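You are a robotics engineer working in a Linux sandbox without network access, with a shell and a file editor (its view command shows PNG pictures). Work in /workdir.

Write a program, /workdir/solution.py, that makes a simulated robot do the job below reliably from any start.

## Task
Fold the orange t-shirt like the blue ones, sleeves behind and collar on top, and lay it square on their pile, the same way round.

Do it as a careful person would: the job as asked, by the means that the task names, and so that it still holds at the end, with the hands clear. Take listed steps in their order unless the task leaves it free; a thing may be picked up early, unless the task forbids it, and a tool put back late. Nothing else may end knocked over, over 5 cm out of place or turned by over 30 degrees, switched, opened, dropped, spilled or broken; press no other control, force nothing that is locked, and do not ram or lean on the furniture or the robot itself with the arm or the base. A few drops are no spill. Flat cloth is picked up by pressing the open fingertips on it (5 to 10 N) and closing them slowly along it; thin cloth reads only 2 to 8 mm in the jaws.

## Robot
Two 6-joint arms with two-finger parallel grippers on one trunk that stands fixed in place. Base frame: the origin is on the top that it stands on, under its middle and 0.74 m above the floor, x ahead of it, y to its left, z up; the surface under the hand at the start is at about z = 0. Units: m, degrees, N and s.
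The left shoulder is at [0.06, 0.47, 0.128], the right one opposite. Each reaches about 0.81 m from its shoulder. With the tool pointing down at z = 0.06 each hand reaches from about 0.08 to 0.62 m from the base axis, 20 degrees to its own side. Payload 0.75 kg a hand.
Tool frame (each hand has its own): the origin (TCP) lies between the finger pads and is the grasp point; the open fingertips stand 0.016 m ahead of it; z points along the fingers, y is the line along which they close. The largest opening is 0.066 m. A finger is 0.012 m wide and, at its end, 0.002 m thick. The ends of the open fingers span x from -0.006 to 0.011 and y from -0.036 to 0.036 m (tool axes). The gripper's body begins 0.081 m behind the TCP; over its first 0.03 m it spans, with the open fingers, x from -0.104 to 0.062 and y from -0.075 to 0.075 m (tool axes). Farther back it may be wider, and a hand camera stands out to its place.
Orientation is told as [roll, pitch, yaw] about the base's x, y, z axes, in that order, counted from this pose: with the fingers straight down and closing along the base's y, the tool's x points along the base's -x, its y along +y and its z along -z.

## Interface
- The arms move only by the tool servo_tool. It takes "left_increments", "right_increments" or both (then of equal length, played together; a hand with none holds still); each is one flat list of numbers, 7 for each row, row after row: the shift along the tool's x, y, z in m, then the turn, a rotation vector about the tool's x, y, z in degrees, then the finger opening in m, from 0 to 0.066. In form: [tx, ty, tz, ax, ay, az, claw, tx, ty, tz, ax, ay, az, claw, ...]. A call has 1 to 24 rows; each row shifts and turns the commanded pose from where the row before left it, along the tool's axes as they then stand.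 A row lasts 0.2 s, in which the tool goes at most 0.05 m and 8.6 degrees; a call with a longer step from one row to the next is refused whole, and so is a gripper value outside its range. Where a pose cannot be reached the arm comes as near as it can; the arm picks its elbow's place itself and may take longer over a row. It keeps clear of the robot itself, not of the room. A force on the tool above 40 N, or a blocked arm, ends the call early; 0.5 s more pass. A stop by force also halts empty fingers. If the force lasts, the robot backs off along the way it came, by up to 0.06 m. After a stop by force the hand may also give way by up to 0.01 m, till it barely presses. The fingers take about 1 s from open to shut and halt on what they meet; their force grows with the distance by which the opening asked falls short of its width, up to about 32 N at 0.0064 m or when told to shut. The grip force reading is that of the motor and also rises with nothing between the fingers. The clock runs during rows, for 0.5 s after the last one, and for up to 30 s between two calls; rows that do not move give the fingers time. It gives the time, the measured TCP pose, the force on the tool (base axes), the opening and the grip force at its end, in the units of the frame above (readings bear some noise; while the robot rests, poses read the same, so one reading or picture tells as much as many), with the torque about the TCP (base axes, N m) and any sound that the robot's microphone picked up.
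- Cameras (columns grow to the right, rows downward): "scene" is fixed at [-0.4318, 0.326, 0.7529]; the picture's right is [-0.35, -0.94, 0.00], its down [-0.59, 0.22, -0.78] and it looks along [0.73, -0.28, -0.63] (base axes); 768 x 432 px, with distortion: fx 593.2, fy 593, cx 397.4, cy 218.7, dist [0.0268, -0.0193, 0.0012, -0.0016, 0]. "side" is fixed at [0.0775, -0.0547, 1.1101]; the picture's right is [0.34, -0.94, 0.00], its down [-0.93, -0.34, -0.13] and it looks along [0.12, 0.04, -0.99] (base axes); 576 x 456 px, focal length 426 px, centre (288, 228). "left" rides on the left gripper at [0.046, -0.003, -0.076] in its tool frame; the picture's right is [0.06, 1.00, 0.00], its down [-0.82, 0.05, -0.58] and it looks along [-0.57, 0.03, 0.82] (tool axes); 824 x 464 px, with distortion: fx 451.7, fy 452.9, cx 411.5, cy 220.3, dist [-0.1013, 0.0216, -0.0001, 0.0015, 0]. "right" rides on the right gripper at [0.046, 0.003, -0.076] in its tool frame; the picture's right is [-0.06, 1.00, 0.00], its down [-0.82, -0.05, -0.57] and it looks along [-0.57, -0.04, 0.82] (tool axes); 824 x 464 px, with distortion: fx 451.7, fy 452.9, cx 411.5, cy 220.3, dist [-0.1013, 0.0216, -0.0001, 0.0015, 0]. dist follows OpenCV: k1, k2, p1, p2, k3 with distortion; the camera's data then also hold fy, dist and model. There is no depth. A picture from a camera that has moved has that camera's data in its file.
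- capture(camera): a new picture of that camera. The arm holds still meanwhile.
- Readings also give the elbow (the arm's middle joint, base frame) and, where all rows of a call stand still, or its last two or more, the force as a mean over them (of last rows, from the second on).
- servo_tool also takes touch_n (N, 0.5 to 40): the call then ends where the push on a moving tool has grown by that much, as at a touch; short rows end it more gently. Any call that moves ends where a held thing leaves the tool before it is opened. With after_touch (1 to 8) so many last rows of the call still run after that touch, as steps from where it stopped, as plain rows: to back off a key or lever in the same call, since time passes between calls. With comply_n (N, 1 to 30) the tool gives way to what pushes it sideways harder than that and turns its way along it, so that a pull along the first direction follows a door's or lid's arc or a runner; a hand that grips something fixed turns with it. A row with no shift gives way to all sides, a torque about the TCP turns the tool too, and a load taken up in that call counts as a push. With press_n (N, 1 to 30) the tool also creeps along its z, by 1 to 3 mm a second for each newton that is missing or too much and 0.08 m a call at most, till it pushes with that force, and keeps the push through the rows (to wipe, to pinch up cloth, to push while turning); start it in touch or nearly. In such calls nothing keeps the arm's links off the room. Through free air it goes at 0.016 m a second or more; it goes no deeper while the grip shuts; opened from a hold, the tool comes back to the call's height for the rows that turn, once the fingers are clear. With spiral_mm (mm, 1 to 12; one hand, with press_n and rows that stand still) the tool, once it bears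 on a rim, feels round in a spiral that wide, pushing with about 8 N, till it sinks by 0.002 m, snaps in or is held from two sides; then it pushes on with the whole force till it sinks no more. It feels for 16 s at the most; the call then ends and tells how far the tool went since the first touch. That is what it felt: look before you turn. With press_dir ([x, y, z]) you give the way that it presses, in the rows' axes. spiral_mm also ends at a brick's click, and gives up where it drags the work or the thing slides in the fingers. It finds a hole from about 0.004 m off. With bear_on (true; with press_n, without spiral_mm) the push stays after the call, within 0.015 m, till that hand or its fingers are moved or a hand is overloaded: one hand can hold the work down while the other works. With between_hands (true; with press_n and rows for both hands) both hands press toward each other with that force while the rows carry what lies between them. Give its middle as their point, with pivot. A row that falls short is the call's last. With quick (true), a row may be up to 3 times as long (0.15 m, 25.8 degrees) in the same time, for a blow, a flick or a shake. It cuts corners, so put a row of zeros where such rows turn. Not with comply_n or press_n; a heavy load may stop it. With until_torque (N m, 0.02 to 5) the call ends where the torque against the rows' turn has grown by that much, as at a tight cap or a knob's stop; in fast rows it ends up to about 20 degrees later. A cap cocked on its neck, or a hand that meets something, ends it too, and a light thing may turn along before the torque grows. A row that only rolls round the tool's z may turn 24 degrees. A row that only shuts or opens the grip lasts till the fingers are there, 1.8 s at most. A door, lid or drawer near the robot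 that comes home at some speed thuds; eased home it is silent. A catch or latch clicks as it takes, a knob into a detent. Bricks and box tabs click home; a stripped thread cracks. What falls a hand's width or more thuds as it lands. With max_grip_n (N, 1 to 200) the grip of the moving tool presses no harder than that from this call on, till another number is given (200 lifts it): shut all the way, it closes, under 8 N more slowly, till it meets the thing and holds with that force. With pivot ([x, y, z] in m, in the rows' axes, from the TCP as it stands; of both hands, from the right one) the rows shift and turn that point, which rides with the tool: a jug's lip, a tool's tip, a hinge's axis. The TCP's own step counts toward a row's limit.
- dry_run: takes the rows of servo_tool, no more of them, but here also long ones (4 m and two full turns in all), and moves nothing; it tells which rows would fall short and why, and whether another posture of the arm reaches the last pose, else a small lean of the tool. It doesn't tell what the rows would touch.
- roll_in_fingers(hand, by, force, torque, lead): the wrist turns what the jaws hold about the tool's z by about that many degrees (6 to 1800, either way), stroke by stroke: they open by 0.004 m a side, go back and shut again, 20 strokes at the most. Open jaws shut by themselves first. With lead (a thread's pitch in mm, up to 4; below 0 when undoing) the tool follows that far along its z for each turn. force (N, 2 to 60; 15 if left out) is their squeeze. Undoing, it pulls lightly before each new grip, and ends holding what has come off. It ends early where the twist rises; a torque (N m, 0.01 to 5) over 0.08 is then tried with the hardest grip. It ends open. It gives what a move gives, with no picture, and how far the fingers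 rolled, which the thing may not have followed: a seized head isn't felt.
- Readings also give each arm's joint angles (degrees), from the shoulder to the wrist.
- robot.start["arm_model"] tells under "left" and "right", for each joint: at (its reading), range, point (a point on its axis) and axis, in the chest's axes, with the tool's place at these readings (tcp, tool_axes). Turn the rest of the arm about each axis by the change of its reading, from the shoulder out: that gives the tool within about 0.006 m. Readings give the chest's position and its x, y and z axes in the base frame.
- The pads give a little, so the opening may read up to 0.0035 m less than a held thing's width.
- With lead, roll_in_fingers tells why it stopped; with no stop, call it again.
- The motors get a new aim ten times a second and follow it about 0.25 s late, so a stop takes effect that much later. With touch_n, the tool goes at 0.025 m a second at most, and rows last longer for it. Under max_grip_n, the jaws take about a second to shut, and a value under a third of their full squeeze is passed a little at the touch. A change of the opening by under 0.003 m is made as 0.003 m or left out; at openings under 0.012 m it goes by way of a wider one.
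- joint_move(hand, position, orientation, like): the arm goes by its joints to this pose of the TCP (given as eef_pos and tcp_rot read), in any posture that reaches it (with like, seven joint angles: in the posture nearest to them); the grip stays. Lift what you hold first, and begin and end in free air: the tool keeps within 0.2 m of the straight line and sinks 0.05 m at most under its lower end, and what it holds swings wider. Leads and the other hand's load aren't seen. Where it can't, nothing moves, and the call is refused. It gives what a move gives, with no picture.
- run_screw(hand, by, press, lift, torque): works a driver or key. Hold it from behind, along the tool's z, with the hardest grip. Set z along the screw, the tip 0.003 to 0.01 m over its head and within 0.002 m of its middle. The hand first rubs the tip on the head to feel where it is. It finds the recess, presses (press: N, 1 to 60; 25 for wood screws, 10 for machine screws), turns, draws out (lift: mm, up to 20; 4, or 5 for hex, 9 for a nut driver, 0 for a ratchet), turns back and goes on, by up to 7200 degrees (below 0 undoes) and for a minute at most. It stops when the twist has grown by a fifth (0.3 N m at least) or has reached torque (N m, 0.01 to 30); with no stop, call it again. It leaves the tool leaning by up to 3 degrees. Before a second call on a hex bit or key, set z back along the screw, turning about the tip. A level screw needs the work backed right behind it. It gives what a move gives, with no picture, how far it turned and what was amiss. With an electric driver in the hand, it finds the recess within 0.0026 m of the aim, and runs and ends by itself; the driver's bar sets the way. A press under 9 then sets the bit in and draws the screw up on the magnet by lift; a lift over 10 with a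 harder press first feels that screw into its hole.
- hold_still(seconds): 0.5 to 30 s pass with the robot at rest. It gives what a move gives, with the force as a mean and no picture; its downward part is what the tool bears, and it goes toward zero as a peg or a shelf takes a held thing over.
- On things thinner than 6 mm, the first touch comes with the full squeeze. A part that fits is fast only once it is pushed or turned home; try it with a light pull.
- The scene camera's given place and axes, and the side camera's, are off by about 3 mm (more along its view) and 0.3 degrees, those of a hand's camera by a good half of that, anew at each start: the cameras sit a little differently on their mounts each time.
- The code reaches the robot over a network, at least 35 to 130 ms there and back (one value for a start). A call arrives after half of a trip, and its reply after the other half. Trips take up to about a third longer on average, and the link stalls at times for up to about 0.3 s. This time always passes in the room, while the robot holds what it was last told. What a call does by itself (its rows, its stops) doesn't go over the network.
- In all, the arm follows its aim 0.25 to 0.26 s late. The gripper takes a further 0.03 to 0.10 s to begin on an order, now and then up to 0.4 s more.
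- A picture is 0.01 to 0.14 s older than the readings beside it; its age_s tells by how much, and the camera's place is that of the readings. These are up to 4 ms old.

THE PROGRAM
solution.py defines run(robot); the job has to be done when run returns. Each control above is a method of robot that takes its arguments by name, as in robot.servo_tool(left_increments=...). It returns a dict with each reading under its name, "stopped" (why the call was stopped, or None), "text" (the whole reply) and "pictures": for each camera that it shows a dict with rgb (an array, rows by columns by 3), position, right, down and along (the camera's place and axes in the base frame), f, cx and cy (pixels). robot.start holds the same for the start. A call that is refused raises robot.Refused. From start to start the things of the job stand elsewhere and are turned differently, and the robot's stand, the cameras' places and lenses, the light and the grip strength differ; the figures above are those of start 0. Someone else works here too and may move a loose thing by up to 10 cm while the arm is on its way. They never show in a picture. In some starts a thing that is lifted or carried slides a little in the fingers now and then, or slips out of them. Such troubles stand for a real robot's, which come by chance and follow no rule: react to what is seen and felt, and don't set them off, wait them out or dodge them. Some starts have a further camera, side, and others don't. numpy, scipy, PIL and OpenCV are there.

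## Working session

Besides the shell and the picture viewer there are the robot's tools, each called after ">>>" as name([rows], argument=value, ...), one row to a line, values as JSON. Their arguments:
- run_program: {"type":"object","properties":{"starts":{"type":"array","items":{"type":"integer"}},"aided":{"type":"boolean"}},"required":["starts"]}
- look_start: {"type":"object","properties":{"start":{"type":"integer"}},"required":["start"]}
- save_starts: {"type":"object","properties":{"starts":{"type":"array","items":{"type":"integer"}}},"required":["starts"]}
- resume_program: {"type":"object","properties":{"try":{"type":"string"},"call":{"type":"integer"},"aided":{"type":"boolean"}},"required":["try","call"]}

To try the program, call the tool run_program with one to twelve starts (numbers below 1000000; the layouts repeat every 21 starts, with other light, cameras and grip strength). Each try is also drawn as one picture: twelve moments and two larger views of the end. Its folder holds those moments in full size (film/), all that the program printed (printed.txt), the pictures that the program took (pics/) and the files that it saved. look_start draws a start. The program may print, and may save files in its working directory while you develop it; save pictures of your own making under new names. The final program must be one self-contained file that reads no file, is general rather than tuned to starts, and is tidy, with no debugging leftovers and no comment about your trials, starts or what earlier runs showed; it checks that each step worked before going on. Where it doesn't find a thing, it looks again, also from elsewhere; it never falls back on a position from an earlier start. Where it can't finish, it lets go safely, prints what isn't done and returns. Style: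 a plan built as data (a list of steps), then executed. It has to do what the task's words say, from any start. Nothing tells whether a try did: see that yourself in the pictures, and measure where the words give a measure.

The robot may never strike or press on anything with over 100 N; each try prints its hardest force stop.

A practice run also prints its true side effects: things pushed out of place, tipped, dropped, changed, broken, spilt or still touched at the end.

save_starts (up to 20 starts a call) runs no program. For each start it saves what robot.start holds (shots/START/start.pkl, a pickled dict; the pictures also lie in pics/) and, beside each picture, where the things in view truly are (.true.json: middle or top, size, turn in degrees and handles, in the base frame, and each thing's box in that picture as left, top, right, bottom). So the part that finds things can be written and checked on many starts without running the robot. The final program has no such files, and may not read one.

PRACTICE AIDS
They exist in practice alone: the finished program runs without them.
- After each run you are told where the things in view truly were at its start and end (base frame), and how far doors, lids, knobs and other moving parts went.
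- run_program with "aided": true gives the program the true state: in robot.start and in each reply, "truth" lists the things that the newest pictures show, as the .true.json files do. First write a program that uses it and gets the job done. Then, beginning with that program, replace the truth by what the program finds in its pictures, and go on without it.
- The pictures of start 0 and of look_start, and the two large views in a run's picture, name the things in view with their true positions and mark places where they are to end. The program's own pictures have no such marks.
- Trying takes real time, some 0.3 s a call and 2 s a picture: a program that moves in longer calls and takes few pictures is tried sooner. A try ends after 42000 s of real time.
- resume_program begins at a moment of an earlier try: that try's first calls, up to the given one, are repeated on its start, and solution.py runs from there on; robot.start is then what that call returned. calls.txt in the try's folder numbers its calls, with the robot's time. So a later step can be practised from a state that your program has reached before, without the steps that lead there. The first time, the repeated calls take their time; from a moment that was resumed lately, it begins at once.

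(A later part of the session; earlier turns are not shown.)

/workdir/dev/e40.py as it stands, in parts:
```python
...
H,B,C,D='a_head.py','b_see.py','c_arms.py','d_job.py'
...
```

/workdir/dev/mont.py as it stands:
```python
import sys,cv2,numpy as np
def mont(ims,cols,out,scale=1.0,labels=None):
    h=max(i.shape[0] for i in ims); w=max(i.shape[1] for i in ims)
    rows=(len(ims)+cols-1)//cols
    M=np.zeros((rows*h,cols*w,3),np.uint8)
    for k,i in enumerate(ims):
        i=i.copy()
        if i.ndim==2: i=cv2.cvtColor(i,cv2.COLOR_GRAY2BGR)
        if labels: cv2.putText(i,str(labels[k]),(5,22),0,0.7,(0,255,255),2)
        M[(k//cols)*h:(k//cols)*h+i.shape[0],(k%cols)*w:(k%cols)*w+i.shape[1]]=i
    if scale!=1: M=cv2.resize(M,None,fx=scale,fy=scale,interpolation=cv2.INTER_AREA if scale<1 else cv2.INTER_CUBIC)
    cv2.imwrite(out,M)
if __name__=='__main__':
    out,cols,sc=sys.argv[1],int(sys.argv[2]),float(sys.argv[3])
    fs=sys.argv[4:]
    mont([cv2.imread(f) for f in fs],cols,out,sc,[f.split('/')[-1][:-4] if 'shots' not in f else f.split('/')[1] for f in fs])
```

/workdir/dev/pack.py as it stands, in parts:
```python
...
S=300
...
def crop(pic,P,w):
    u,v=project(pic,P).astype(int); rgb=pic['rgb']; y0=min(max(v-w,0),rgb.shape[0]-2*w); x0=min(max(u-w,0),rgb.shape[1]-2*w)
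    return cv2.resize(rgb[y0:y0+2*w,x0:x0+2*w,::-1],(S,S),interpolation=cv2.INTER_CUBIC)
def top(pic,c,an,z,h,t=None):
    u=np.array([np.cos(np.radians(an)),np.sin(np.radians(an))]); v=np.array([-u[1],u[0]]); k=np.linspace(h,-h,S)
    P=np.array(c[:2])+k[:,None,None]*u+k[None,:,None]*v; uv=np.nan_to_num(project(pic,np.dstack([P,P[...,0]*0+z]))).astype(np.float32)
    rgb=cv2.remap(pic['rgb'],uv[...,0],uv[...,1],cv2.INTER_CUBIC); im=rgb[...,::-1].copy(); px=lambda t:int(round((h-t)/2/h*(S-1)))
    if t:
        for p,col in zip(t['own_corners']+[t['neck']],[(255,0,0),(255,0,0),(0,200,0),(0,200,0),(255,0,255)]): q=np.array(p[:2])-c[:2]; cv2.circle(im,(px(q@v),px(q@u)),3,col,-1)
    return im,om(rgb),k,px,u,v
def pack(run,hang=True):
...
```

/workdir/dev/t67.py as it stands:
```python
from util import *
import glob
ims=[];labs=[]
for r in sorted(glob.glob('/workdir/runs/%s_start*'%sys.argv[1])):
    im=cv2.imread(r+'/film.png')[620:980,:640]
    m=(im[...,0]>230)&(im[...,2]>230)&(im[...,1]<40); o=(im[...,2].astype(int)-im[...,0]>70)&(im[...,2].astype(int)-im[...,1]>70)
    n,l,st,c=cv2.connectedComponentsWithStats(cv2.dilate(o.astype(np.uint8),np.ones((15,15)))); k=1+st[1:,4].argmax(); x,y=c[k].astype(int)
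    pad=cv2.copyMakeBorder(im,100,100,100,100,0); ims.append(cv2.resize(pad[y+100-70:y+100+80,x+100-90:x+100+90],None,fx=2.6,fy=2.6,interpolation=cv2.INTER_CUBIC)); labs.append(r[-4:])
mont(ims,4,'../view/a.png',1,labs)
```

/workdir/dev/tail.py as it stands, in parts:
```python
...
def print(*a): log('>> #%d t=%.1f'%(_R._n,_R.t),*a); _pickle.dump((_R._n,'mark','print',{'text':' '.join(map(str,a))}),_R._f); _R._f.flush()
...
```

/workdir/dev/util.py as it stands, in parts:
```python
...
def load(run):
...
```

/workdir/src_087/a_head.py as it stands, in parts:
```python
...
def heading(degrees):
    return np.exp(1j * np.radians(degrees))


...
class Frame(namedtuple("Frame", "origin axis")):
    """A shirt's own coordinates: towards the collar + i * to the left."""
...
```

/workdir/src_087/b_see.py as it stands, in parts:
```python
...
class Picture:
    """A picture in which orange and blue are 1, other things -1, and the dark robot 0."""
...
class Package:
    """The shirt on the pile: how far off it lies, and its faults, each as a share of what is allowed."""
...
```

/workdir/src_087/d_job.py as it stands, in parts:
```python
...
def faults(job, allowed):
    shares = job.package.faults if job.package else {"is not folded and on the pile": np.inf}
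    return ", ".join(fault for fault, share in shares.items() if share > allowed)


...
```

>>> run_program(starts=[8412,8413,8414,8415,8416,8417,8418,8419,8420,8421])

```text
start 8412: the program ran to its end; ended at 570 s after 394 calls; force stops 0; side effects: none; picture: runs/087_start8412/film.png
truly, at the start (base frame, m): orange t-shirt middle [0.187, 0.094, 0.028], its own corners (two of the hem, then the upper outer ends) [[0.145, 0.065, 0.002], [0.167, 0.123, 0.002], [0.129, 0.144, 0.01], [0.2, 0.027, 0.001]], the middle of its top edge [0.247, 0.113, 0.015], 20% lying open; folded blue t-shirt middle [0.071, -0.226, 0.031], turned -111.0 degrees; shallow washing basket middle [0.43, 0.6, 0.03], turned -90.0 degrees
truly, at the end (base frame, m): orange t-shirt middle [0.048, -0.215, 0.056], its own corners (two of the hem, then the upper outer ends) [[0.155, -0.181, 0.055], [0.133, -0.253, 0.043], [0.097, -0.167, 0.043], [0.058, -0.23, 0.052]], the middle of its top edge [0.144, -0.258, 0.048], 26% lying open; shallow washing basket middle [0.43, 0.6, 0.03], turned -90.0 degrees
draw the shirt out
open it by its ends
lay it across by a shoulder
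draw the shirt out
open it by its ends
lay it across by a shoulder
lay it across by a shoulder
open it by hem and sleeve
draw the shirt out
open it by its ends
open it by hem and sleeve
lay it across by a shoulder
open it by hem and sleeve
lay it across by a shoulder
spread it face up
fold the hem behind
lay it on the pile with the sleeves behind
  the shirt sticks out
take it back off the pile
spread it face up
fold the hem behind
lay it on the pile with the sleeves behind
The shirt lies folded on the pile.

start 8413: the program ran to its end; ended at 203 s after 132 calls; force stops 0; side effects: none; picture: runs/087_start8413/film.png
truly, at the start (base frame, m): orange t-shirt middle [0.134, 0.122, 0.028], its own corners (two of the hem, then the upper outer ends) [[0.088, 0.099, 0.002], [0.118, 0.153, 0.002], [0.083, 0.179, 0.01], [0.137, 0.053, 0.001]], the middle of its top edge [0.196, 0.132, 0.015], 20% lying open; shallow washing basket middle [0.43, 0.65, 0.03], turned -90.0 degrees; folded blue t-shirt middle [0.179, -0.214, 0.031], turned -117.0 degrees; folded blue t-shirt middle [0.177, -0.205, 0.01], turned -120.0 degrees
truly, at the end (base frame, m): orange t-shirt middle [0.163, -0.212, 0.054], its own corners (two of the hem, then the upper outer ends) [[0.234, -0.221, 0.05], [0.224, -0.276, 0.047], [0.235, -0.192, 0.043], [0.156, -0.239, 0.05]], the middle of its top edge [0.269, -0.271, 0.044], 29% lying open; shallow washing basket middle [0.43, 0.65, 0.03], turned -90.0 degrees; folded blue t-shirt middle [0.179, -0.214, 0.031], turned -117.0 degrees
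draw the shirt out
open it by its ends
open it by hem and sleeve
lay it across by a shoulder
spread it face up
fold the hem behind
lay it on the pile with the sleeves behind
The shirt lies folded on the pile.

start 8414: the program ran to its end; ended at 977 s after 640 calls; force stops 0; side effects: none; picture: runs/087_start8414/film.png
truly, at the start (base frame, m): orange t-shirt middle [0.112, 0.142, 0.028], its own corners (two of the hem, then the upper outer ends) [[0.091, 0.095, 0.002], [0.08, 0.155, 0.002], [0.037, 0.154, 0.01], [0.159, 0.091, 0.001]], the middle of its top edge [0.154, 0.189, 0.016], 20% lying open; shallow washing basket middle [0.43, 0.6, 0.03], turned -90.0 degrees; folded blue t-shirt middle [0.151, -0.202, 0.031], turned -63.0 degrees; folded blue t-shirt middle [0.147, -0.204, 0.01], turned -65.0 degrees
truly, at the end (base frame, m): orange t-shirt middle [0.138, -0.212, 0.054], its own corners (two of the hem, then the upper outer ends) [[0.192, -0.19, 0.051], [0.244, -0.21, 0.043], [0.158, -0.164, 0.043], [0.167, -0.249, 0.051]], the middle of its top edge [0.238, -0.149, 0.043], 28% lying open; shallow washing basket middle [0.43, 0.6, 0.03], turned -90.0 degrees
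draw the shirt out
open it by its ends
open it by hem and sleeve
lay it across by a shoulder
spread it face up
spread it face up
fold the hem behind
lay it on the pile with the sleeves behind
  the shirt is not smooth
take it back off the pile
  stopped in row 1 (right hand): the held thing left the tool; the commanded pose is now the measured one
  the shirt is not smooth
take it back off the pile
spread it face up
fold the hem behind
lay it on the pile with the sleeves behind
  the shirt is not smooth
take it back off the pile
spread it face up
fold the hem behind
lay it on the pile with the sleeves behind
  the shirt sticks out
take it back off the pile
spread it face up
spread it face up
fold the hem behind
lay it on the pile with the sleeves behind
  the shirt differs from the pile in size, sticks out, has its collar off the middle, is not smooth
draw the shirt out
draw the shirt out
draw the shirt out
open it by its ends
draw the shirt out
open it by its ends
draw the shirt out
open it by its ends
lay it across by a shoulder
spread it face up
fold the hem behind
lay it on the pile with the sleeves behind
The shirt lies folded on the pile.

start 8415: the program ran to its end; ended at 320 s after 209 calls; force stops 0; side effects: none; picture: runs/087_start8415/film.png
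truly, at the start (base frame, m): orange t-shirt middle [0.167, 0.049, 0.028], its own corners (two of the hem, then the upper outer ends) [[0.124, 0.02, 0.002], [0.145, 0.077, 0.002], [0.107, 0.098, 0.01], [0.18, -0.018, 0.001]], the middle of its top edge [0.226, 0.069, 0.016], 20% lying open; folded blue t-shirt middle [0.165, -0.236, 0.031], turned -86.0 degrees; folded blue t-shirt middle [0.166, -0.231, 0.01], turned -89.0 degrees; shallow washing basket middle [0.43, 0.6, 0.03], turned -90.0 degrees
truly, at the end (base frame, m): orange t-shirt middle [0.149, -0.244, 0.055], its own corners (two of the hem, then the upper outer ends) [[0.222, -0.214, 0.043], [0.237, -0.258, 0.047], [0.189, -0.202, 0.042], [0.181, -0.279, 0.059]], the middle of its top edge [0.26, -0.237, 0.043], 28% lying open; shallow washing basket middle [0.43, 0.6, 0.03], turned -90.0 degrees; folded blue t-shirt middle [0.165, -0.236, 0.031], turned -86.0 degrees; folded blue t-shirt middle [0.166, -0.231, 0.01], turned -89.0 degrees
draw the shirt out
open it by its ends
lay it across by a shoulder
lay it across by a shoulder
open it by hem and sleeve
draw the shirt out
open it by its ends
lay it across by a shoulder
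spread it face up
fold the hem behind
lay it on the pile with the sleeves behind
The shirt lies folded on the pile.

start 8416: the program ran to its end; ended at 189 s after 119 calls; force stops 0; side effects: none; picture: runs/087_start8416/film.png
truly, at the start (base frame, m): orange t-shirt middle [0.173, 0.164, 0.028], its own corners (two of the hem, then the upper outer ends) [[0.125, 0.145, 0.002], [0.159, 0.196, 0.002], [0.127, 0.225, 0.01], [0.171, 0.095, 0.001]], the middle of its top edge [0.235, 0.169, 0.015], 20% lying open; shallow washing basket middle [0.48, 0.65, 0.03], turned -90.0 degrees; folded blue t-shirt middle [0.151, -0.214, 0.031], turned -59.0 degrees; folded blue t-shirt middle [0.147, -0.216, 0.01], turned -62.0 degrees
truly, at the end (base frame, m): orange t-shirt middle [0.132, -0.224, 0.055], its own corners (two of the hem, then the upper outer ends) [[0.181, -0.174, 0.049], [0.207, -0.193, 0.054], [0.168, -0.159, 0.043], [0.165, -0.249, 0.055]], the middle of its top edge [0.247, -0.174, 0.044], 29% lying open; shallow washing basket middle [0.48, 0.65, 0.03], turned -90.0 degrees; folded blue t-shirt middle [0.151, -0.214, 0.031], turned -59.0 degrees
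draw the shirt out
open it by its ends
lay it across by a shoulder
spread it face up
fold the hem behind
lay it on the pile with the sleeves behind
The shirt lies folded on the pile.

start 8417: the program ran to its end; ended at 248 s after 158 calls; force stops 0; side effects: none; picture: runs/087_start8417/film.png
truly, at the start (base frame, m): orange t-shirt middle [0.182, 0.132, 0.028], its own corners (two of the hem, then the upper outer ends) [[0.144, 0.097, 0.002], [0.157, 0.157, 0.002], [0.117, 0.172, 0.01], [0.205, 0.067, 0.001]], the middle of its top edge [0.238, 0.159, 0.016], 20% lying open; folded blue t-shirt middle [0.108, -0.205, 0.031], turned -82.0 degrees; folded blue t-shirt middle [0.108, -0.197, 0.01], turned -85.0 degrees
truly, at the end (base frame, m): orange t-shirt middle [0.1, -0.204, 0.056], its own corners (two of the hem, then the upper outer ends) [[0.182, -0.17, 0.043], [0.169, -0.185, 0.047], [0.159, -0.199, 0.043], [0.11, -0.224, 0.06]], the middle of its top edge [0.209, -0.206, 0.048], 26% lying open; shallow washing basket middle [0.43, 0.6, 0.03], turned -90.0 degrees
draw the shirt out
open it by its ends
open it by hem and sleeve
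lay it across by a shoulder
spread it face up
spread it face up
fold the hem behind
lay it on the pile with the sleeves behind
The shirt lies folded on the pile.

start 8418: the program ran to its end; ended at 1147 s after 766 calls; force stops 0; side effects: none; picture: runs/087_start8418/film.png
truly, at the start (base frame, m): orange t-shirt middle [0.245, 0.071, 0.028], its own corners (two of the hem, then the upper outer ends) [[0.212, 0.032, 0.002], [0.218, 0.093, 0.002], [0.176, 0.104, 0.01], [0.276, 0.01, 0.001]], the middle of its top edge [0.298, 0.105, 0.016], 20% lying open; folded blue t-shirt middle [0.22, -0.255, 0.031], turned -105.0 degrees; folded blue t-shirt middle [0.219, -0.252, 0.01], turned -108.0 degrees; shallow washing basket middle [0.48, 0.55, 0.03], turned -90.0 degrees
truly, at the end (base frame, m): orange t-shirt middle [0.209, -0.25, 0.057], its own corners (two of the hem, then the upper outer ends) [[0.297, -0.253, 0.045], [0.29, -0.274, 0.043], [0.244, -0.224, 0.043], [0.201, -0.278, 0.064]], the middle of its top edge [0.304, -0.274, 0.048], 27% lying open; shallow washing basket middle [0.48, 0.55, 0.03], turned -90.0 degrees; folded blue t-shirt middle [0.22, -0.255, 0.031], turned -105.0 degrees; folded blue t-shirt middle [0.219, -0.252, 0.01], turned -108.0 degrees
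draw the shirt out
open it by its ends
lay it across by a shoulder
spread it face up
draw the shirt out
open it by its ends
draw the shirt out
open it by its ends
draw the shirt out
open it by its ends
draw the shirt out
open it by its ends
lay it across by a shoulder
turn it over
spread it face up
spread it face up
spread it face up
spread it face up
spread it face up
lay it across by a shoulder
  the place to pinch is out of reach
draw the shirt out
open it by its ends
draw the shirt out
open it by its ends
lay it across by a shoulder
draw the shirt out
open it by its ends
open it by hem and sleeve
lay it across by a shoulder
spread it face up
spread it face up
spread it face up
fold the hem behind
lay it on the pile with the sleeves behind
The shirt lies folded on the pile.

start 8419: the program ran to its end; ended at 999 s after 636 calls; force stops 0; side effects: none; picture: runs/087_start8419/film.png
truly, at the start (base frame, m): orange t-shirt middle [0.213, 0.08, 0.028], its own corners (two of the hem, then the upper outer ends) [[0.17, 0.053, 0.002], [0.194, 0.11, 0.002], [0.157, 0.133, 0.01], [0.224, 0.012, 0.001]], the middle of its top edge [0.274, 0.096, 0.016], 20% lying open; shallow washing basket middle [0.48, 0.55, 0.03], turned -90.0 degrees; folded blue t-shirt middle [0.266, -0.271, 0.031], turned -73.0 degrees; folded blue t-shirt middle [0.264, -0.264, 0.01], turned -76.0 degrees
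truly, at the end (base frame, m): orange t-shirt middle [0.249, -0.273, 0.056], its own corners (two of the hem, then the upper outer ends) [[0.324, -0.225, 0.047], [0.321, -0.24, 0.043], [0.271, -0.212, 0.043], [0.267, -0.297, 0.056]], the middle of its top edge [0.348, -0.254, 0.043], 27% lying open; shallow washing basket middle [0.484, 0.561, 0.03], turned -91.0 degrees; folded blue t-shirt middle [0.266, -0.272, 0.031], turned -74.0 degrees; folded blue t-shirt middle [0.264, -0.264, 0.01], turned -76.0 degrees
draw the shirt out
open it by its ends
lay it across by a shoulder
lay it across by a shoulder
draw the shirt out
open it by its ends
lay it across by a shoulder
spread it face up
fold the hem behind
lay it on the pile with the sleeves behind
  the shirt has an edge off the pile's, is not smooth
take it back off the pile
spread it face up
open it by hem and sleeve
lay it across by a shoulder
spread it face up
spread it face up
fold the hem behind
lay it on the pile with the sleeves behind
  the shirt differs from the pile in size, sticks out
take it back off the pile
spread it face up
open it by hem and sleeve
lay it across by a shoulder
draw the shirt out
open it by its ends
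open it by hem and sleeve
lay it across by a shoulder
turn it over
spread it face up
spread it face up
fold the hem behind
lay it on the pile with the sleeves behind
The shirt lies folded on the pile.

start 8420: the program ran to its end; ended at 607 s after 373 calls; force stops 0; side effects: none; picture: runs/087_start8420/film.png
truly, at the start (base frame, m): orange t-shirt middle [0.228, 0.053, 0.028], its own corners (two of the hem, then the upper outer ends) [[0.183, 0.027, 0.002], [0.21, 0.083, 0.002], [0.174, 0.107, 0.01], [0.236, -0.016, 0.001]], the middle of its top edge [0.289, 0.066, 0.015], 20% lying open; folded blue t-shirt middle [0.222, -0.246, 0.031], turned -81.0 degrees; folded blue t-shirt middle [0.222, -0.237, 0.01], turned -84.0 degrees; shallow washing basket middle [0.48, 0.55, 0.03], turned -90.0 degrees
truly, at the end (base frame, m): orange t-shirt middle [0.21, -0.242, 0.055], its own corners (two of the hem, then the upper outer ends) [[0.293, -0.193, 0.049], [0.289, -0.262, 0.044], [0.237, -0.211, 0.044], [0.234, -0.266, 0.057]], the middle of its top edge [0.323, -0.229, 0.043], 29% lying open; shallow washing basket middle [0.48, 0.55, 0.03], turned -90.0 degrees; folded blue t-shirt middle [0.223, -0.246, 0.031], turned -81.0 degrees; folded blue t-shirt middle [0.222, -0.237, 0.01], turned -84.0 degrees
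draw the shirt out
open it by its ends
open it by hem and sleeve
lay it across by a shoulder
spread it face up
spread it face up
fold the hem behind
lay it on the pile with the sleeves behind
  the shirt sticks out
take it back off the pile
spread it face up
spread it face up
spread it face up
fold the hem behind
lay it on the pile with the sleeves behind
  the shirt differs from the pile in size
take it back off the pile
spread it face up
spread it face up
fold the hem behind
lay it on the pile with the sleeves behind
The shirt lies folded on the pile.

start 8421: the program ran to its end; ended at 436 s after 291 calls; force stops 0; side effects: none; picture: runs/087_start8421/film.png
truly, at the start (base frame, m): orange t-shirt middle [0.158, 0.187, 0.028], its own corners (two of the hem, then the upper outer ends) [[0.125, 0.147, 0.002], [0.131, 0.208, 0.002], [0.089, 0.219, 0.01], [0.189, 0.125, 0.001]], the middle of its top edge [0.211, 0.22, 0.016], 20% lying open; folded blue t-shirt middle [0.259, -0.218, 0.031], turned -107.0 degrees; folded blue t-shirt middle [0.258, -0.214, 0.01], turned -109.0 degrees
truly, at the end (base frame, m): orange t-shirt middle [0.248, -0.214, 0.054], its own corners (two of the hem, then the upper outer ends) [[0.32, -0.197, 0.043], [0.33, -0.258, 0.044], [0.308, -0.175, 0.043], [0.263, -0.237, 0.052]], the middle of its top edge [0.361, -0.249, 0.044], 30% lying open; shallow washing basket middle [0.48, 0.65, 0.03], turned -90.0 degrees; folded blue t-shirt middle [0.26, -0.218, 0.031], turned -106.0 degrees; folded blue t-shirt middle [0.258, -0.214, 0.01], turned -109.0 degrees
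draw the shirt out
open it by its ends
open it by hem and sleeve
lay it across by a shoulder
draw the shirt out
open it by its ends
open it by hem and sleeve
lay it across by a shoulder
spread it face up
fold the hem behind
lay it on the pile with the sleeves behind
  the shirt is not square, has its collar off the middle
take it back off the pile
spread it face up
fold the hem behind
lay it on the pile with the sleeves behind
The shirt lies folded on the pile.
```

```bash
cd /workdir; cd dev; python3 t67.py 087; ls ../runs/087_start8412 ../runs/087_start8412/film; for d in ../runs/087_*; do echo $d $(ls $d/pics | grep png | tail -4 | tr '\n' ' '); done; cat pack.py | head -40; cat util.py | head -40
```

```text
../runs/087_start8412:
calls.txt
film
film.png
pics
printed.txt
solution.py

../runs/087_start8412/film:
00_0s.png
01_29s.png
02_76s.png
03_104s.png
04_147s.png
05_215s.png
06_295s.png
07_391s.png
08_423s.png
09_481s.png
10_542s.png
11_570s.png
../runs/087_start8412 417_left.png 418_right.png 431_side.png 432_scene.png
../runs/087_start8413 141_left.png 142_right.png 154_side.png 155_scene.png
../runs/087_start8414 665_left.png 666_right.png 678_side.png 679_scene.png
../runs/087_start8415 225_left.png 226_right.png 238_side.png 239_scene.png
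../runs/087_start8416 121_right.png 137_side.png 138_scene.png 140_right.png
../runs/087_start8417 164_right.png 179_side.png 180_scene.png 182_right.png
../runs/087_start8418 799_side.png 800_scene.png 802_right.png 805_right.png
../runs/087_start8419 671_side.png 672_scene.png 674_right.png 677_right.png
../runs/087_start8420 394_left.png 395_right.png 412_side.png 413_scene.png
../runs/087_start8421 309_left.png 310_right.png 324_side.png 325_scene.png
"""pack.py out.png run... : each halved state and the package it gave, in the true pile's frame"""
import sys,glob; sys.path.insert(0,'/workdir/dev')
from util import *
S=300
def om(rgb): f=rgb.astype(float); return (f[...,0]-f[...,1])/(f.sum(-1)+30)>.17
def crop(pic,P,w):
    u,v=project(pic,P).astype(int); rgb=pic['rgb']; y0=min(max(v-w,0),rgb.shape[0]-2*w); x0=min(max(u-w,0),rgb.shape[1]-2*w)
    return cv2.resize(rgb[y0:y0+2*w,x0:x0+2*w,::-1],(S,S),interpolation=cv2.INTER_CUBIC)
def top(pic,c,an,z,h,t=None):
    u=np.array([np.cos(np.radians(an)),np.sin(np.radians(an))]); v=np.array([-u[1],u[0]]); k=np.linspace(h,-h,S)
    P=np.array(c[:2])+k[:,None,None]*u+k[None,:,None]*v; uv=np.nan_to_num(project(pic,np.dstack([P,P[...,0]*0+z]))).astype(np.float32)
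    rgb=cv2.remap(pic['rgb'],uv[...,0],uv[...,1],cv2.INTER_CUBIC); im=rgb[...,::-1].copy(); px=lambda t:int(round((h-t)/2/h*(S-1)))
    if t:
        for p,col in zip(t['own_corners']+[t['neck']],[(255,0,0),(255,0,0),(0,200,0),(0,200,0),(255,0,255)]): q=np.array(p[:2])-c[:2]; cv2.circle(im,(px(q@v),px(q@u)),3,col,-1)
    return im,om(rgb),k,px,u,v
def pack(run,hang=True):
    last={}; out=[]; z=False; lab=run.split('start')[-1]; half=None
    for n,name,kw,d in load(run):
        if name!='mark': last.update(d.get('pictures') or {}); continue
        cam=last.get('side',last.get('scene'))
        if kw=='print':
            if d['text'].startswith('lay it on'): z=True; out.append((lab+' #%d'%n,half))
            elif z: z=False
        if kw=='grips' and z:
            for h,g in d['grips'].items():
                q=np.array([g[0].real,g[0].imag])-hc; cv2.putText(half,h[0].upper(),(hp[0](q@hp[2])-4,hp[0](q@hp[1])+4),0,.4,(0,255,255),1)
        if kw=='hang' and z and hang and not any(l==lab+' hang%d'%len(out) for l,_ in out):
            if out[-1][0].endswith('hang'): continue
            out.append((lab+' hang',crop(last['scene'],[pl[0],pl[1]+.05,.2],130)))
        if kw=='look':
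            t=d['truth_now']; p=d['pile_now']; o,ax=d['pile']
            pl=(p['centre'][0],p['centre'][1],p['yaw']+90) if p else (o.real,o.imag,np.angle(ax,deg=True))
            if z and 'package' in d['left_at']:
                im,m,k,px,u,v=top(cam,pl,pl[2],.055,.17,t); cv2.rectangle(im,(px(.0945),px(.1145)),(px(-.0945),px(-.1145)),(0,255,255),1)
                ex=lambda r:(round(1000*k[r].max()),round(1000*k[r].min())) if r.any() else (0,0)
                print(lab,'#%d'%n,t and ('top',t.get('top_z'),'open',t['lies_open']),'b',np.array([ex(m[px(a)]) for a in(.08,.04,0,-.04,-.08)]).T.tolist(),'a',np.array([ex(m[:,px(a)]) for a in(.07,.035,0,-.035,-.07)]).T.tolist(),'box',ex(m.any(0)),ex(m.any(1)))
                out.append((lab+' #%d'%n,im)); out.append((lab,crop(last['scene'],[pl[0],pl[1],.05],90))); z=False
            else:
                s=d['seen']>50; r,c=np.nonzero(s); hc=np.array([-.11+.002*r.mean(),-.5+.002*c.mean()])
                half,_,_,*hp=top(cam,hc,45,.006,.26,t)
import pickle,cv2,numpy as np,json,sys
sys.path.insert(0,'/workdir/dev')
from mont import mont
np.set_printoptions(precision=3,suppress=True,linewidth=200)
def load(run):
    out=[]
    with open(run+'/log.pkl','rb') as f:
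        while True:
            try: n,name,kw,d=pickle.load(f)
            except EOFError: break
            if isinstance(d,dict):
                for c,p in (d.get('pictures') or {}).items():
                    p['rgb']=cv2.imdecode(p['rgb'],1)
            out.append((n,name,kw,d))
    return out
def project(pic,P):
    d=np.asarray(P,float)-pic['position']
    z=d@pic['along']; z=np.where(z>1e-3,z,np.nan); x=d@pic['right']/z; y=d@pic['down']/z
    if 'dist' in pic:
        k1,k2,p1,p2,k3=pic['dist']; r=x*x+y*y; g=1+k1*r+k2*r*r+k3*r**3
        g=np.where(r<2,g,np.nan)
        x,y=x*g+2*p1*x*y+p2*(r+2*x*x),y*g+p1*(r+2*y*y)+2*p2*x*y
    return np.stack([x*pic['f']+pic['cx'],y*pic.get('fy',pic['f'])+pic['cy']],-1)
def ortho(pic,z=0,res=.002,x=(-.2,.7),y=(-.65,.85)):
    X,Y=np.meshgrid(np.arange(x[1],x[0],-res),np.arange(y[1],y[0],-res),indexing='ij')
    uv=np.nan_to_num(project(pic,np.stack([X,Y,X*0+z],-1)),nan=-9).astype(np.float32)
    im=cv2.remap(pic['rgb'],uv[...,0],uv[...,1],cv2.INTER_LINEAR)[...,::-1].copy()
    return im
def grid(im,res=.002,x=(-.2,.7),y=(-.65,.85)):
    for a in np.arange(-.2,.9,.1):
        for b in np.arange(-.7,.9,.1):
            cv2.drawMarker(im,(int(round((y[1]-b)/res)),int(round((x[1]-a)/res))),(0,255,255) if abs(a)>1e-6 or abs(b)>1e-6 else (0,0,255),0,5,1)
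    return imTraceback (most recent call last):
  File "/workdir/dev/t67.py", line 7, in <module>
    n,l,st,c=cv2.connectedComponentsWithStats(cv2.dilate(o.astype(np.uint8),np.ones((15,15)))); k=1+st[1:,4].argmax(); x,y=c[k].astype(int)
                                                                                                    ~~~~~~~~~~~~~~~^^
ValueError: attempt to get argmax of an empty sequence
```

View /workdir/view/a.png

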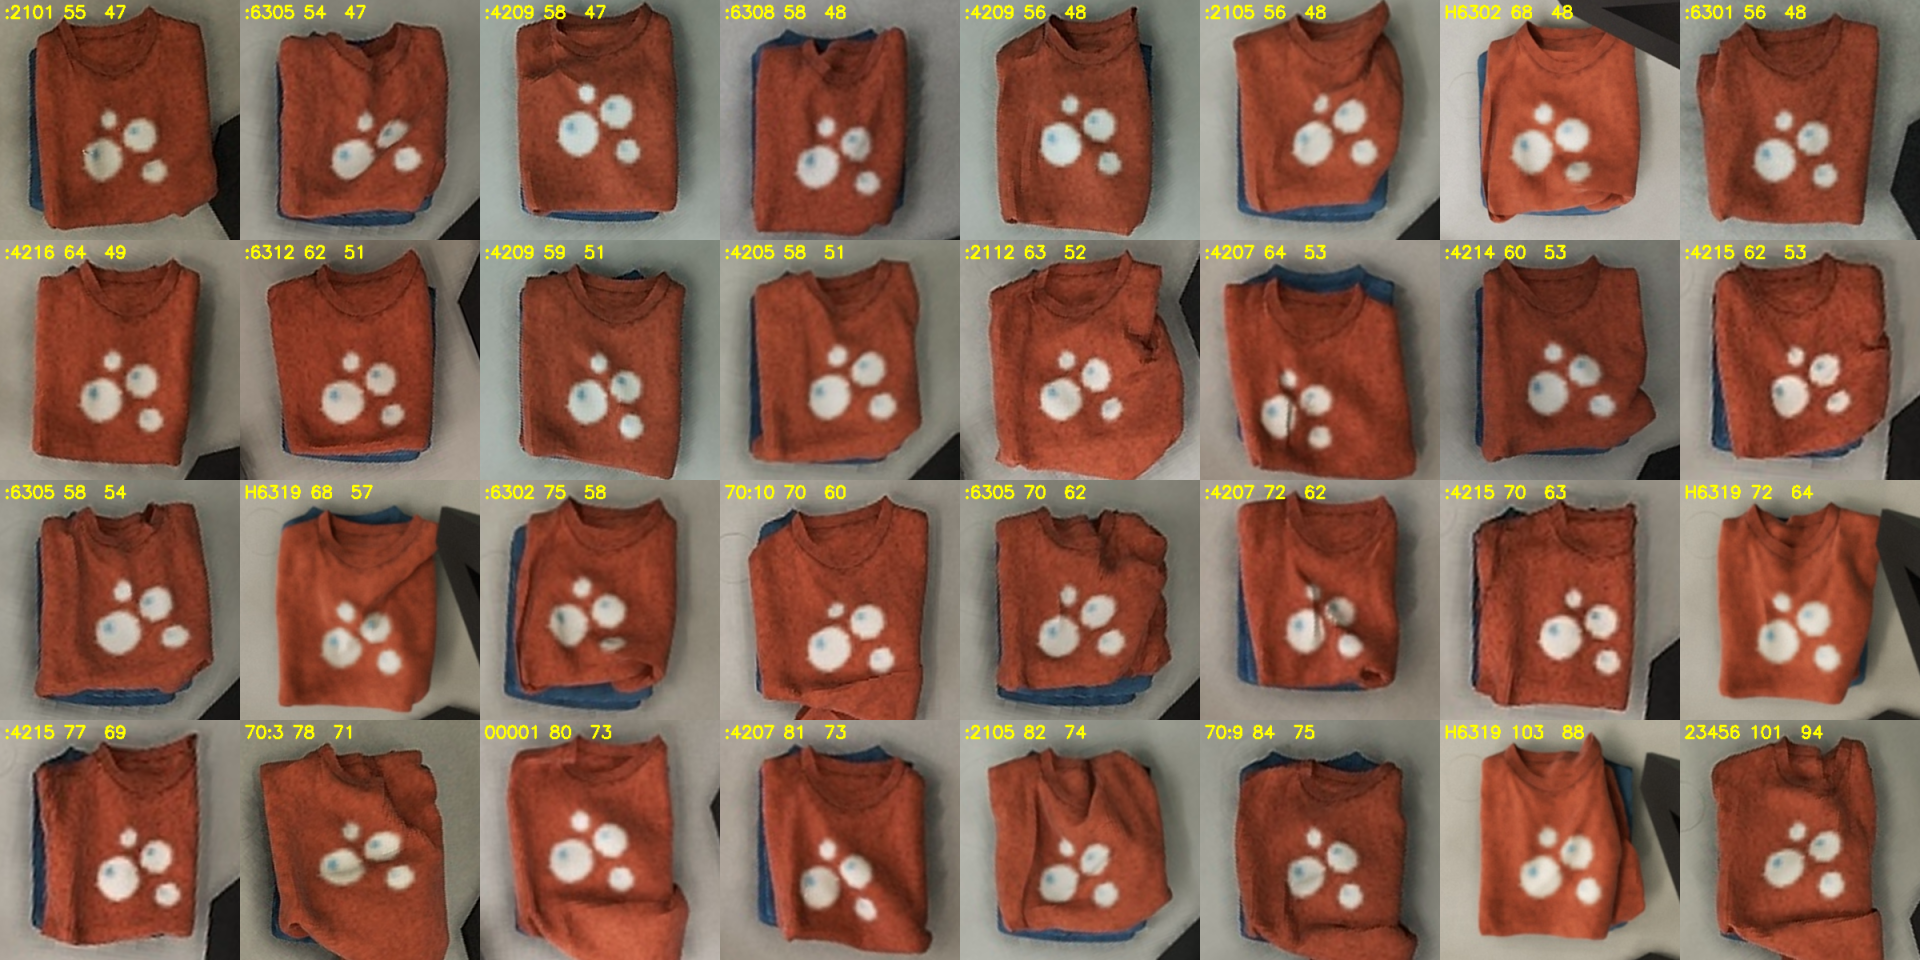

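```bash
cd /workdir/dev; ls ../runs/087_start8412/pics | tail -4; cat ../runs/087_start8412/pics/431_side.json | head -c 600; echo
cat > t77.py <<'EOF'
from util import *
import glob,os
sys.path.insert(0,'/workdir'); import solution as S
import pack; pack.S=380
T={8412:(.071,-.226,-111),8413:(.179,-.214,-117),8414:(.151,-.202,-63),8415:(.165,-.236,-86),8416:(.151,-.214,-59),8417:(.108,-.205,-82),8418:(.22,-.255,-105),8419:(.266,-.272,-74),8420:(.223,-.246,-81),8421:(.26,-.218,-106)}
def pic(f):
    d=json.load(open(f[:-4]+'.json')); d={k:(np.array(v) if isinstance(v,list) else v) for k,v in d.items()}; d['rgb']=cv2.imread(f)[...,::-1].copy(); return d
if __name__=='__main__':
  A=[];B=[];labs=[]
  for s,(x,y,t) in T.items():
    r='/workdir/runs/087_start%d/pics/'%s
    key=lambda f:int(os.path.basename(f).split('_')[0])
    d=pic(sorted(glob.glob(r+'*_side.png'),key=key)[-1]); sc=pic(sorted(glob.glob(r+'*_scene.png'),key=key)[-1])
    im,m,k,px,u,v=pack.top(d,(x,y),t+90,.052,.16); cv2.rectangle(im,(px(.0945),px(.1145)),(px(-.0945),px(-.1145)),(0,255,255),1)
    A.append(im); B.append(pack.crop(sc,[x,y,.05],90)); labs.append(str(s))
    P=S.Package(S.Picture(d),S.Frame(x+1j*y,S.heading(t+90)))
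    if P.offset is not None:
        p=P.places; print(s,'box along',np.round([p.real.min()*1e3+114.5,p.real.max()*1e3-114.5]),'across',np.round([p.imag.min()*1e3+94.5,p.imag.max()*1e3-94.5]),'collar',round(P.collar*1e3),' '.join('%s %.2f'%(k.split()[-1][:6],v) for k,v in P.faults.items()))
  mont(A,5,'../view/a.png',1,labs); mont(B,5,'../view/b.png',1,labs)
EOF
python3 t77.py
```

```text
431_side.json
431_side.png
432_scene.json
432_scene.png
{"position": [-0.101, -0.1037, 1.0682], "right": [0.1379, -0.9904, 0.0], "down": [-0.9527, -0.1327, -0.2736], "along": [0.271, 0.0377, -0.9618], "f": 512.5, "cx": 288.0, "cy": 228.0, "age_s": 0.039}
8412 box along [ -9. -16.] across [5. 6.] collar -2 pile's 1.11 size 0.29 out 0.71 square 0.68 middle 0.09 print 0.40 smooth 0.60 pile 0.00
8413 box along [-3.  8.] across [-11.  -4.] collar 2 pile's 0.34 size 0.46 out 0.55 square 0.29 middle 0.09 print 0.32 smooth 0.80 pile 0.00
8414 box along [-9.  4.] across [-9. -4.] collar 16 pile's 0.34 size 0.54 out 0.65 square 0.40 middle 0.70 print 0.49 smooth 0.96 pile 0.00
8415 box along [-9. -6.] across [-7. -0.] collar -2 pile's 0.48 size 0.29 out 0.45 square 0.44 middle 0.09 print -0.41 smooth 0.64 pile 0.00
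8416 box along [-13.  -2.] across [-5. -2.] collar -12 pile's 0.48 size 0.46 out 0.64 square 0.30 middle 0.52 print -0.17 smooth 0.74 pile 0.00
8417 box along [ 7. -0.] across [ 3. -0.] collar -18 pile's 0.52 size 0.29 out 0.35 square 0.56 middle 0.78 print 0.64 smooth 0.80 pile 0.00
8418 box along [-1. -6.] across [-27.   6.] collar 10 pile's 0.57 size 1.38 out 1.31 square 0.46 middle 0.43 print -1.00 smooth 0.55 pile 0.00
8419 box along [-1.  4.] across [ 5. 10.] collar -2 pile's 0.80 size 0.21 out 0.76 square 1.45 middle 0.09 print 1.08 smooth 0.88 pile 0.00
8420 box along [-9. -0.] across [-9.  4.] collar -4 pile's 0.30 size 0.54 out 0.45 square 0.52 middle 0.17 print -0.17 smooth 0.67 pile 0.00
8421 box along [-7.  6.] across [-1. 12.] collar 8 pile's 0.11 size 0.54 out 0.59 square 0.46 middle 0.35 print -0.15 smooth 0.57 pile 0.00
```

View /workdir/view/a.png

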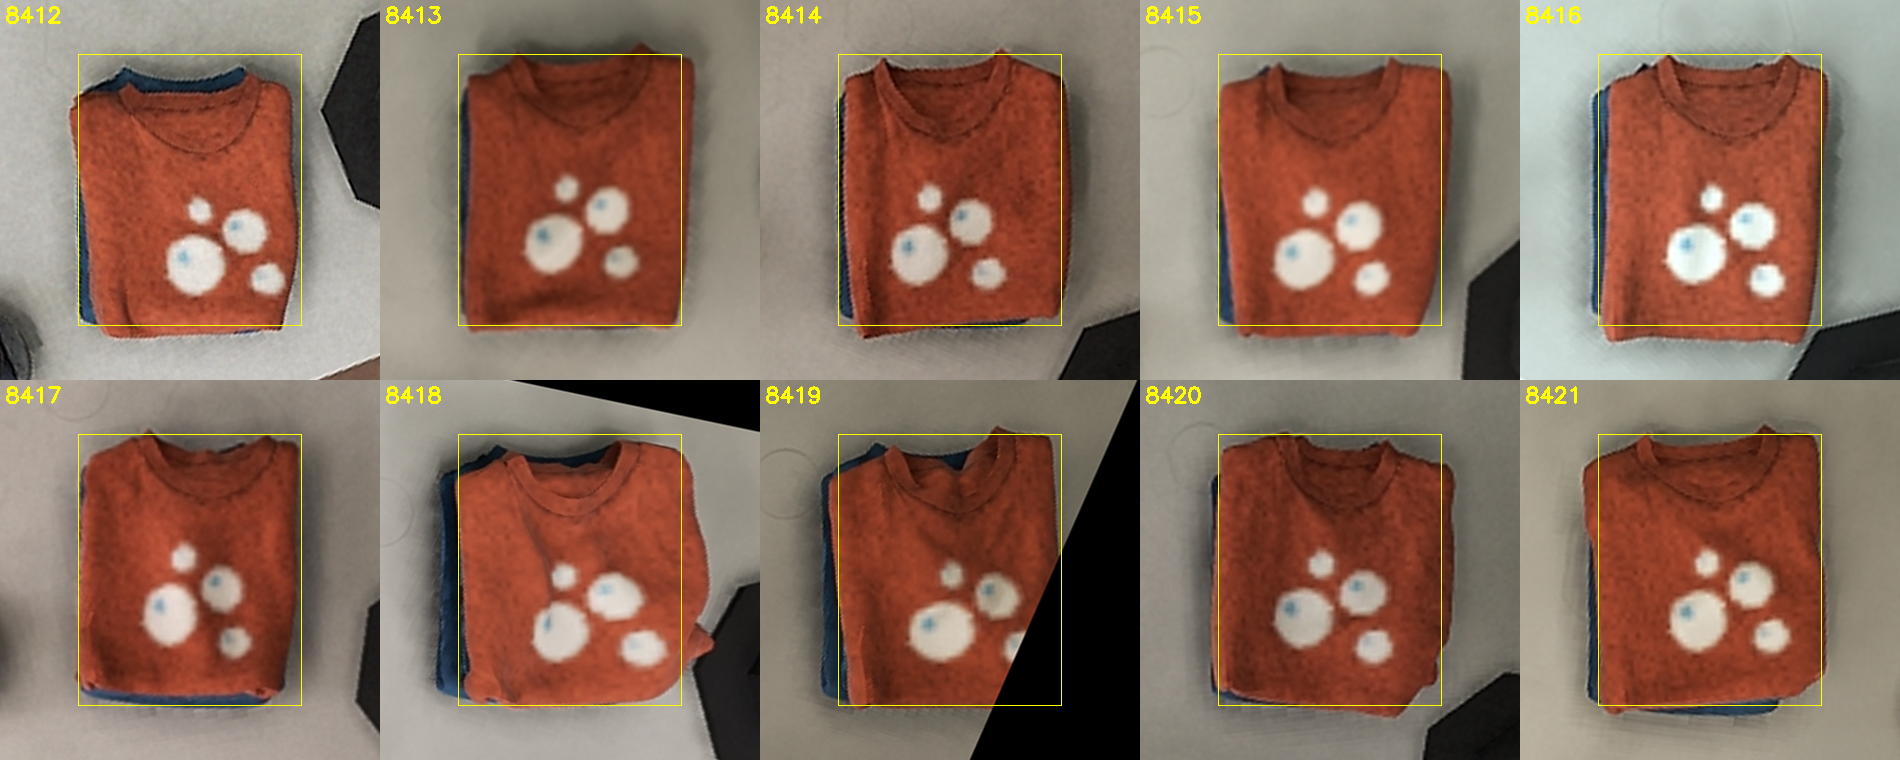

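View /workdir/view/b.png

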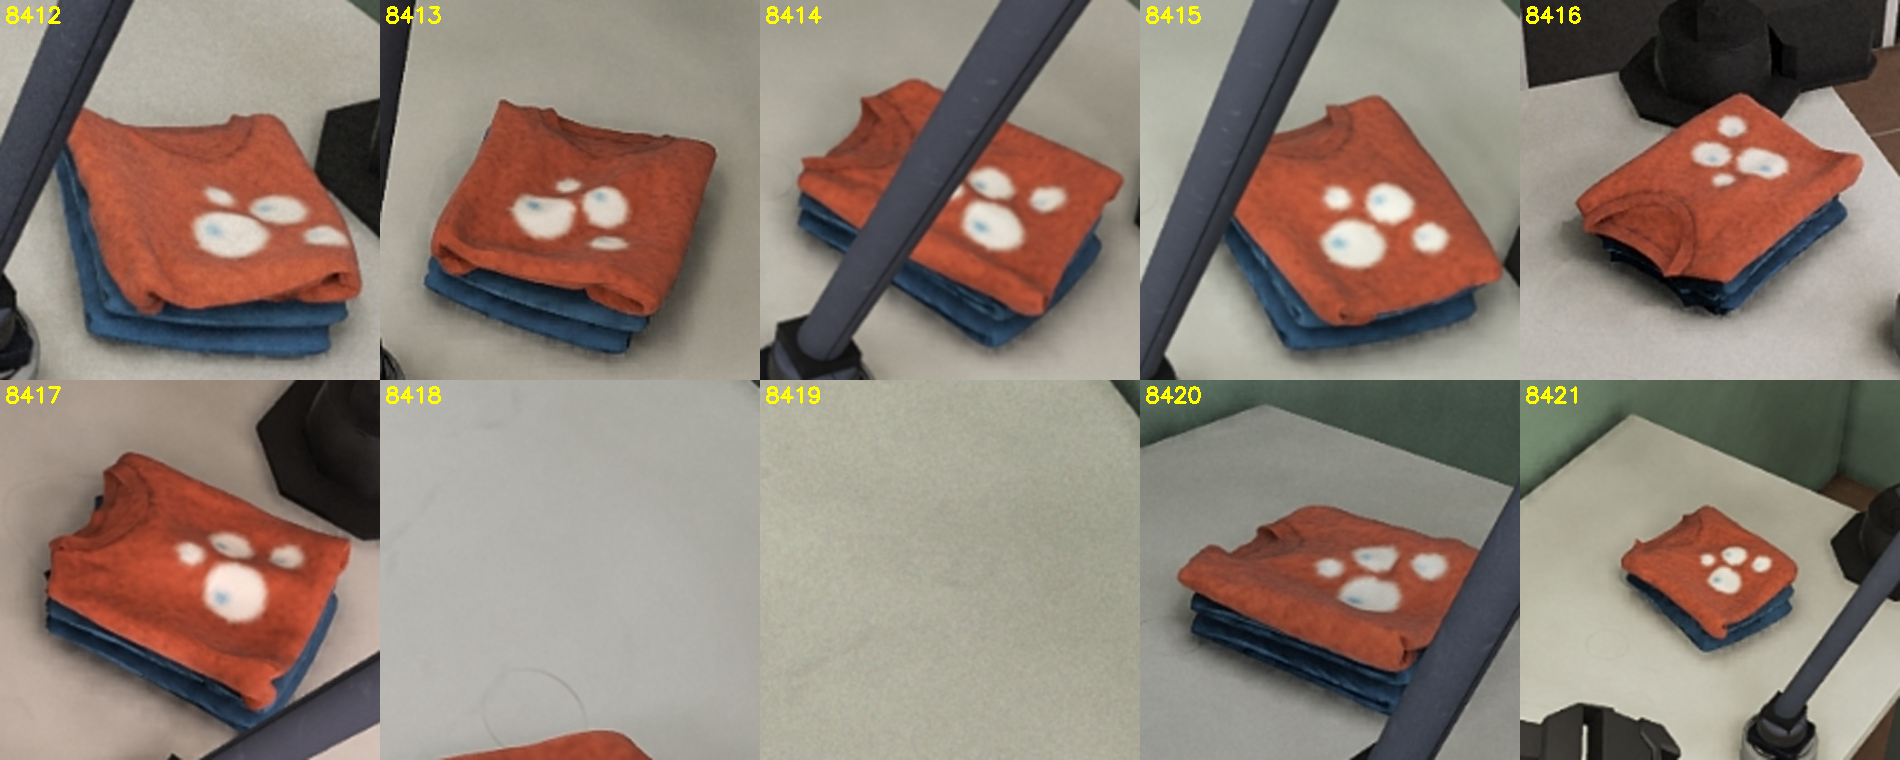

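```bash
cd /workdir/dev; cat > t78.py <<'EOF'
from t77 import *
ims=[];labs=[]
for s,fs in ((8418,['802_right','805_right','799_side']),(8419,['674_right','677_right','671_side'])):
    for f in fs:
        im=cv2.imread('/workdir/runs/087_start%d/pics/%s.png'%(s,f)); c=np.zeros((464,824,3),np.uint8); c[:im.shape[0],:im.shape[1]]=im; ims.append(c); labs.append('%d %s'%(s,f))
mont(ims,3,'../view/a.png',.8,labs)
EOF
python3 t78.py
```

```text
(no output)
```

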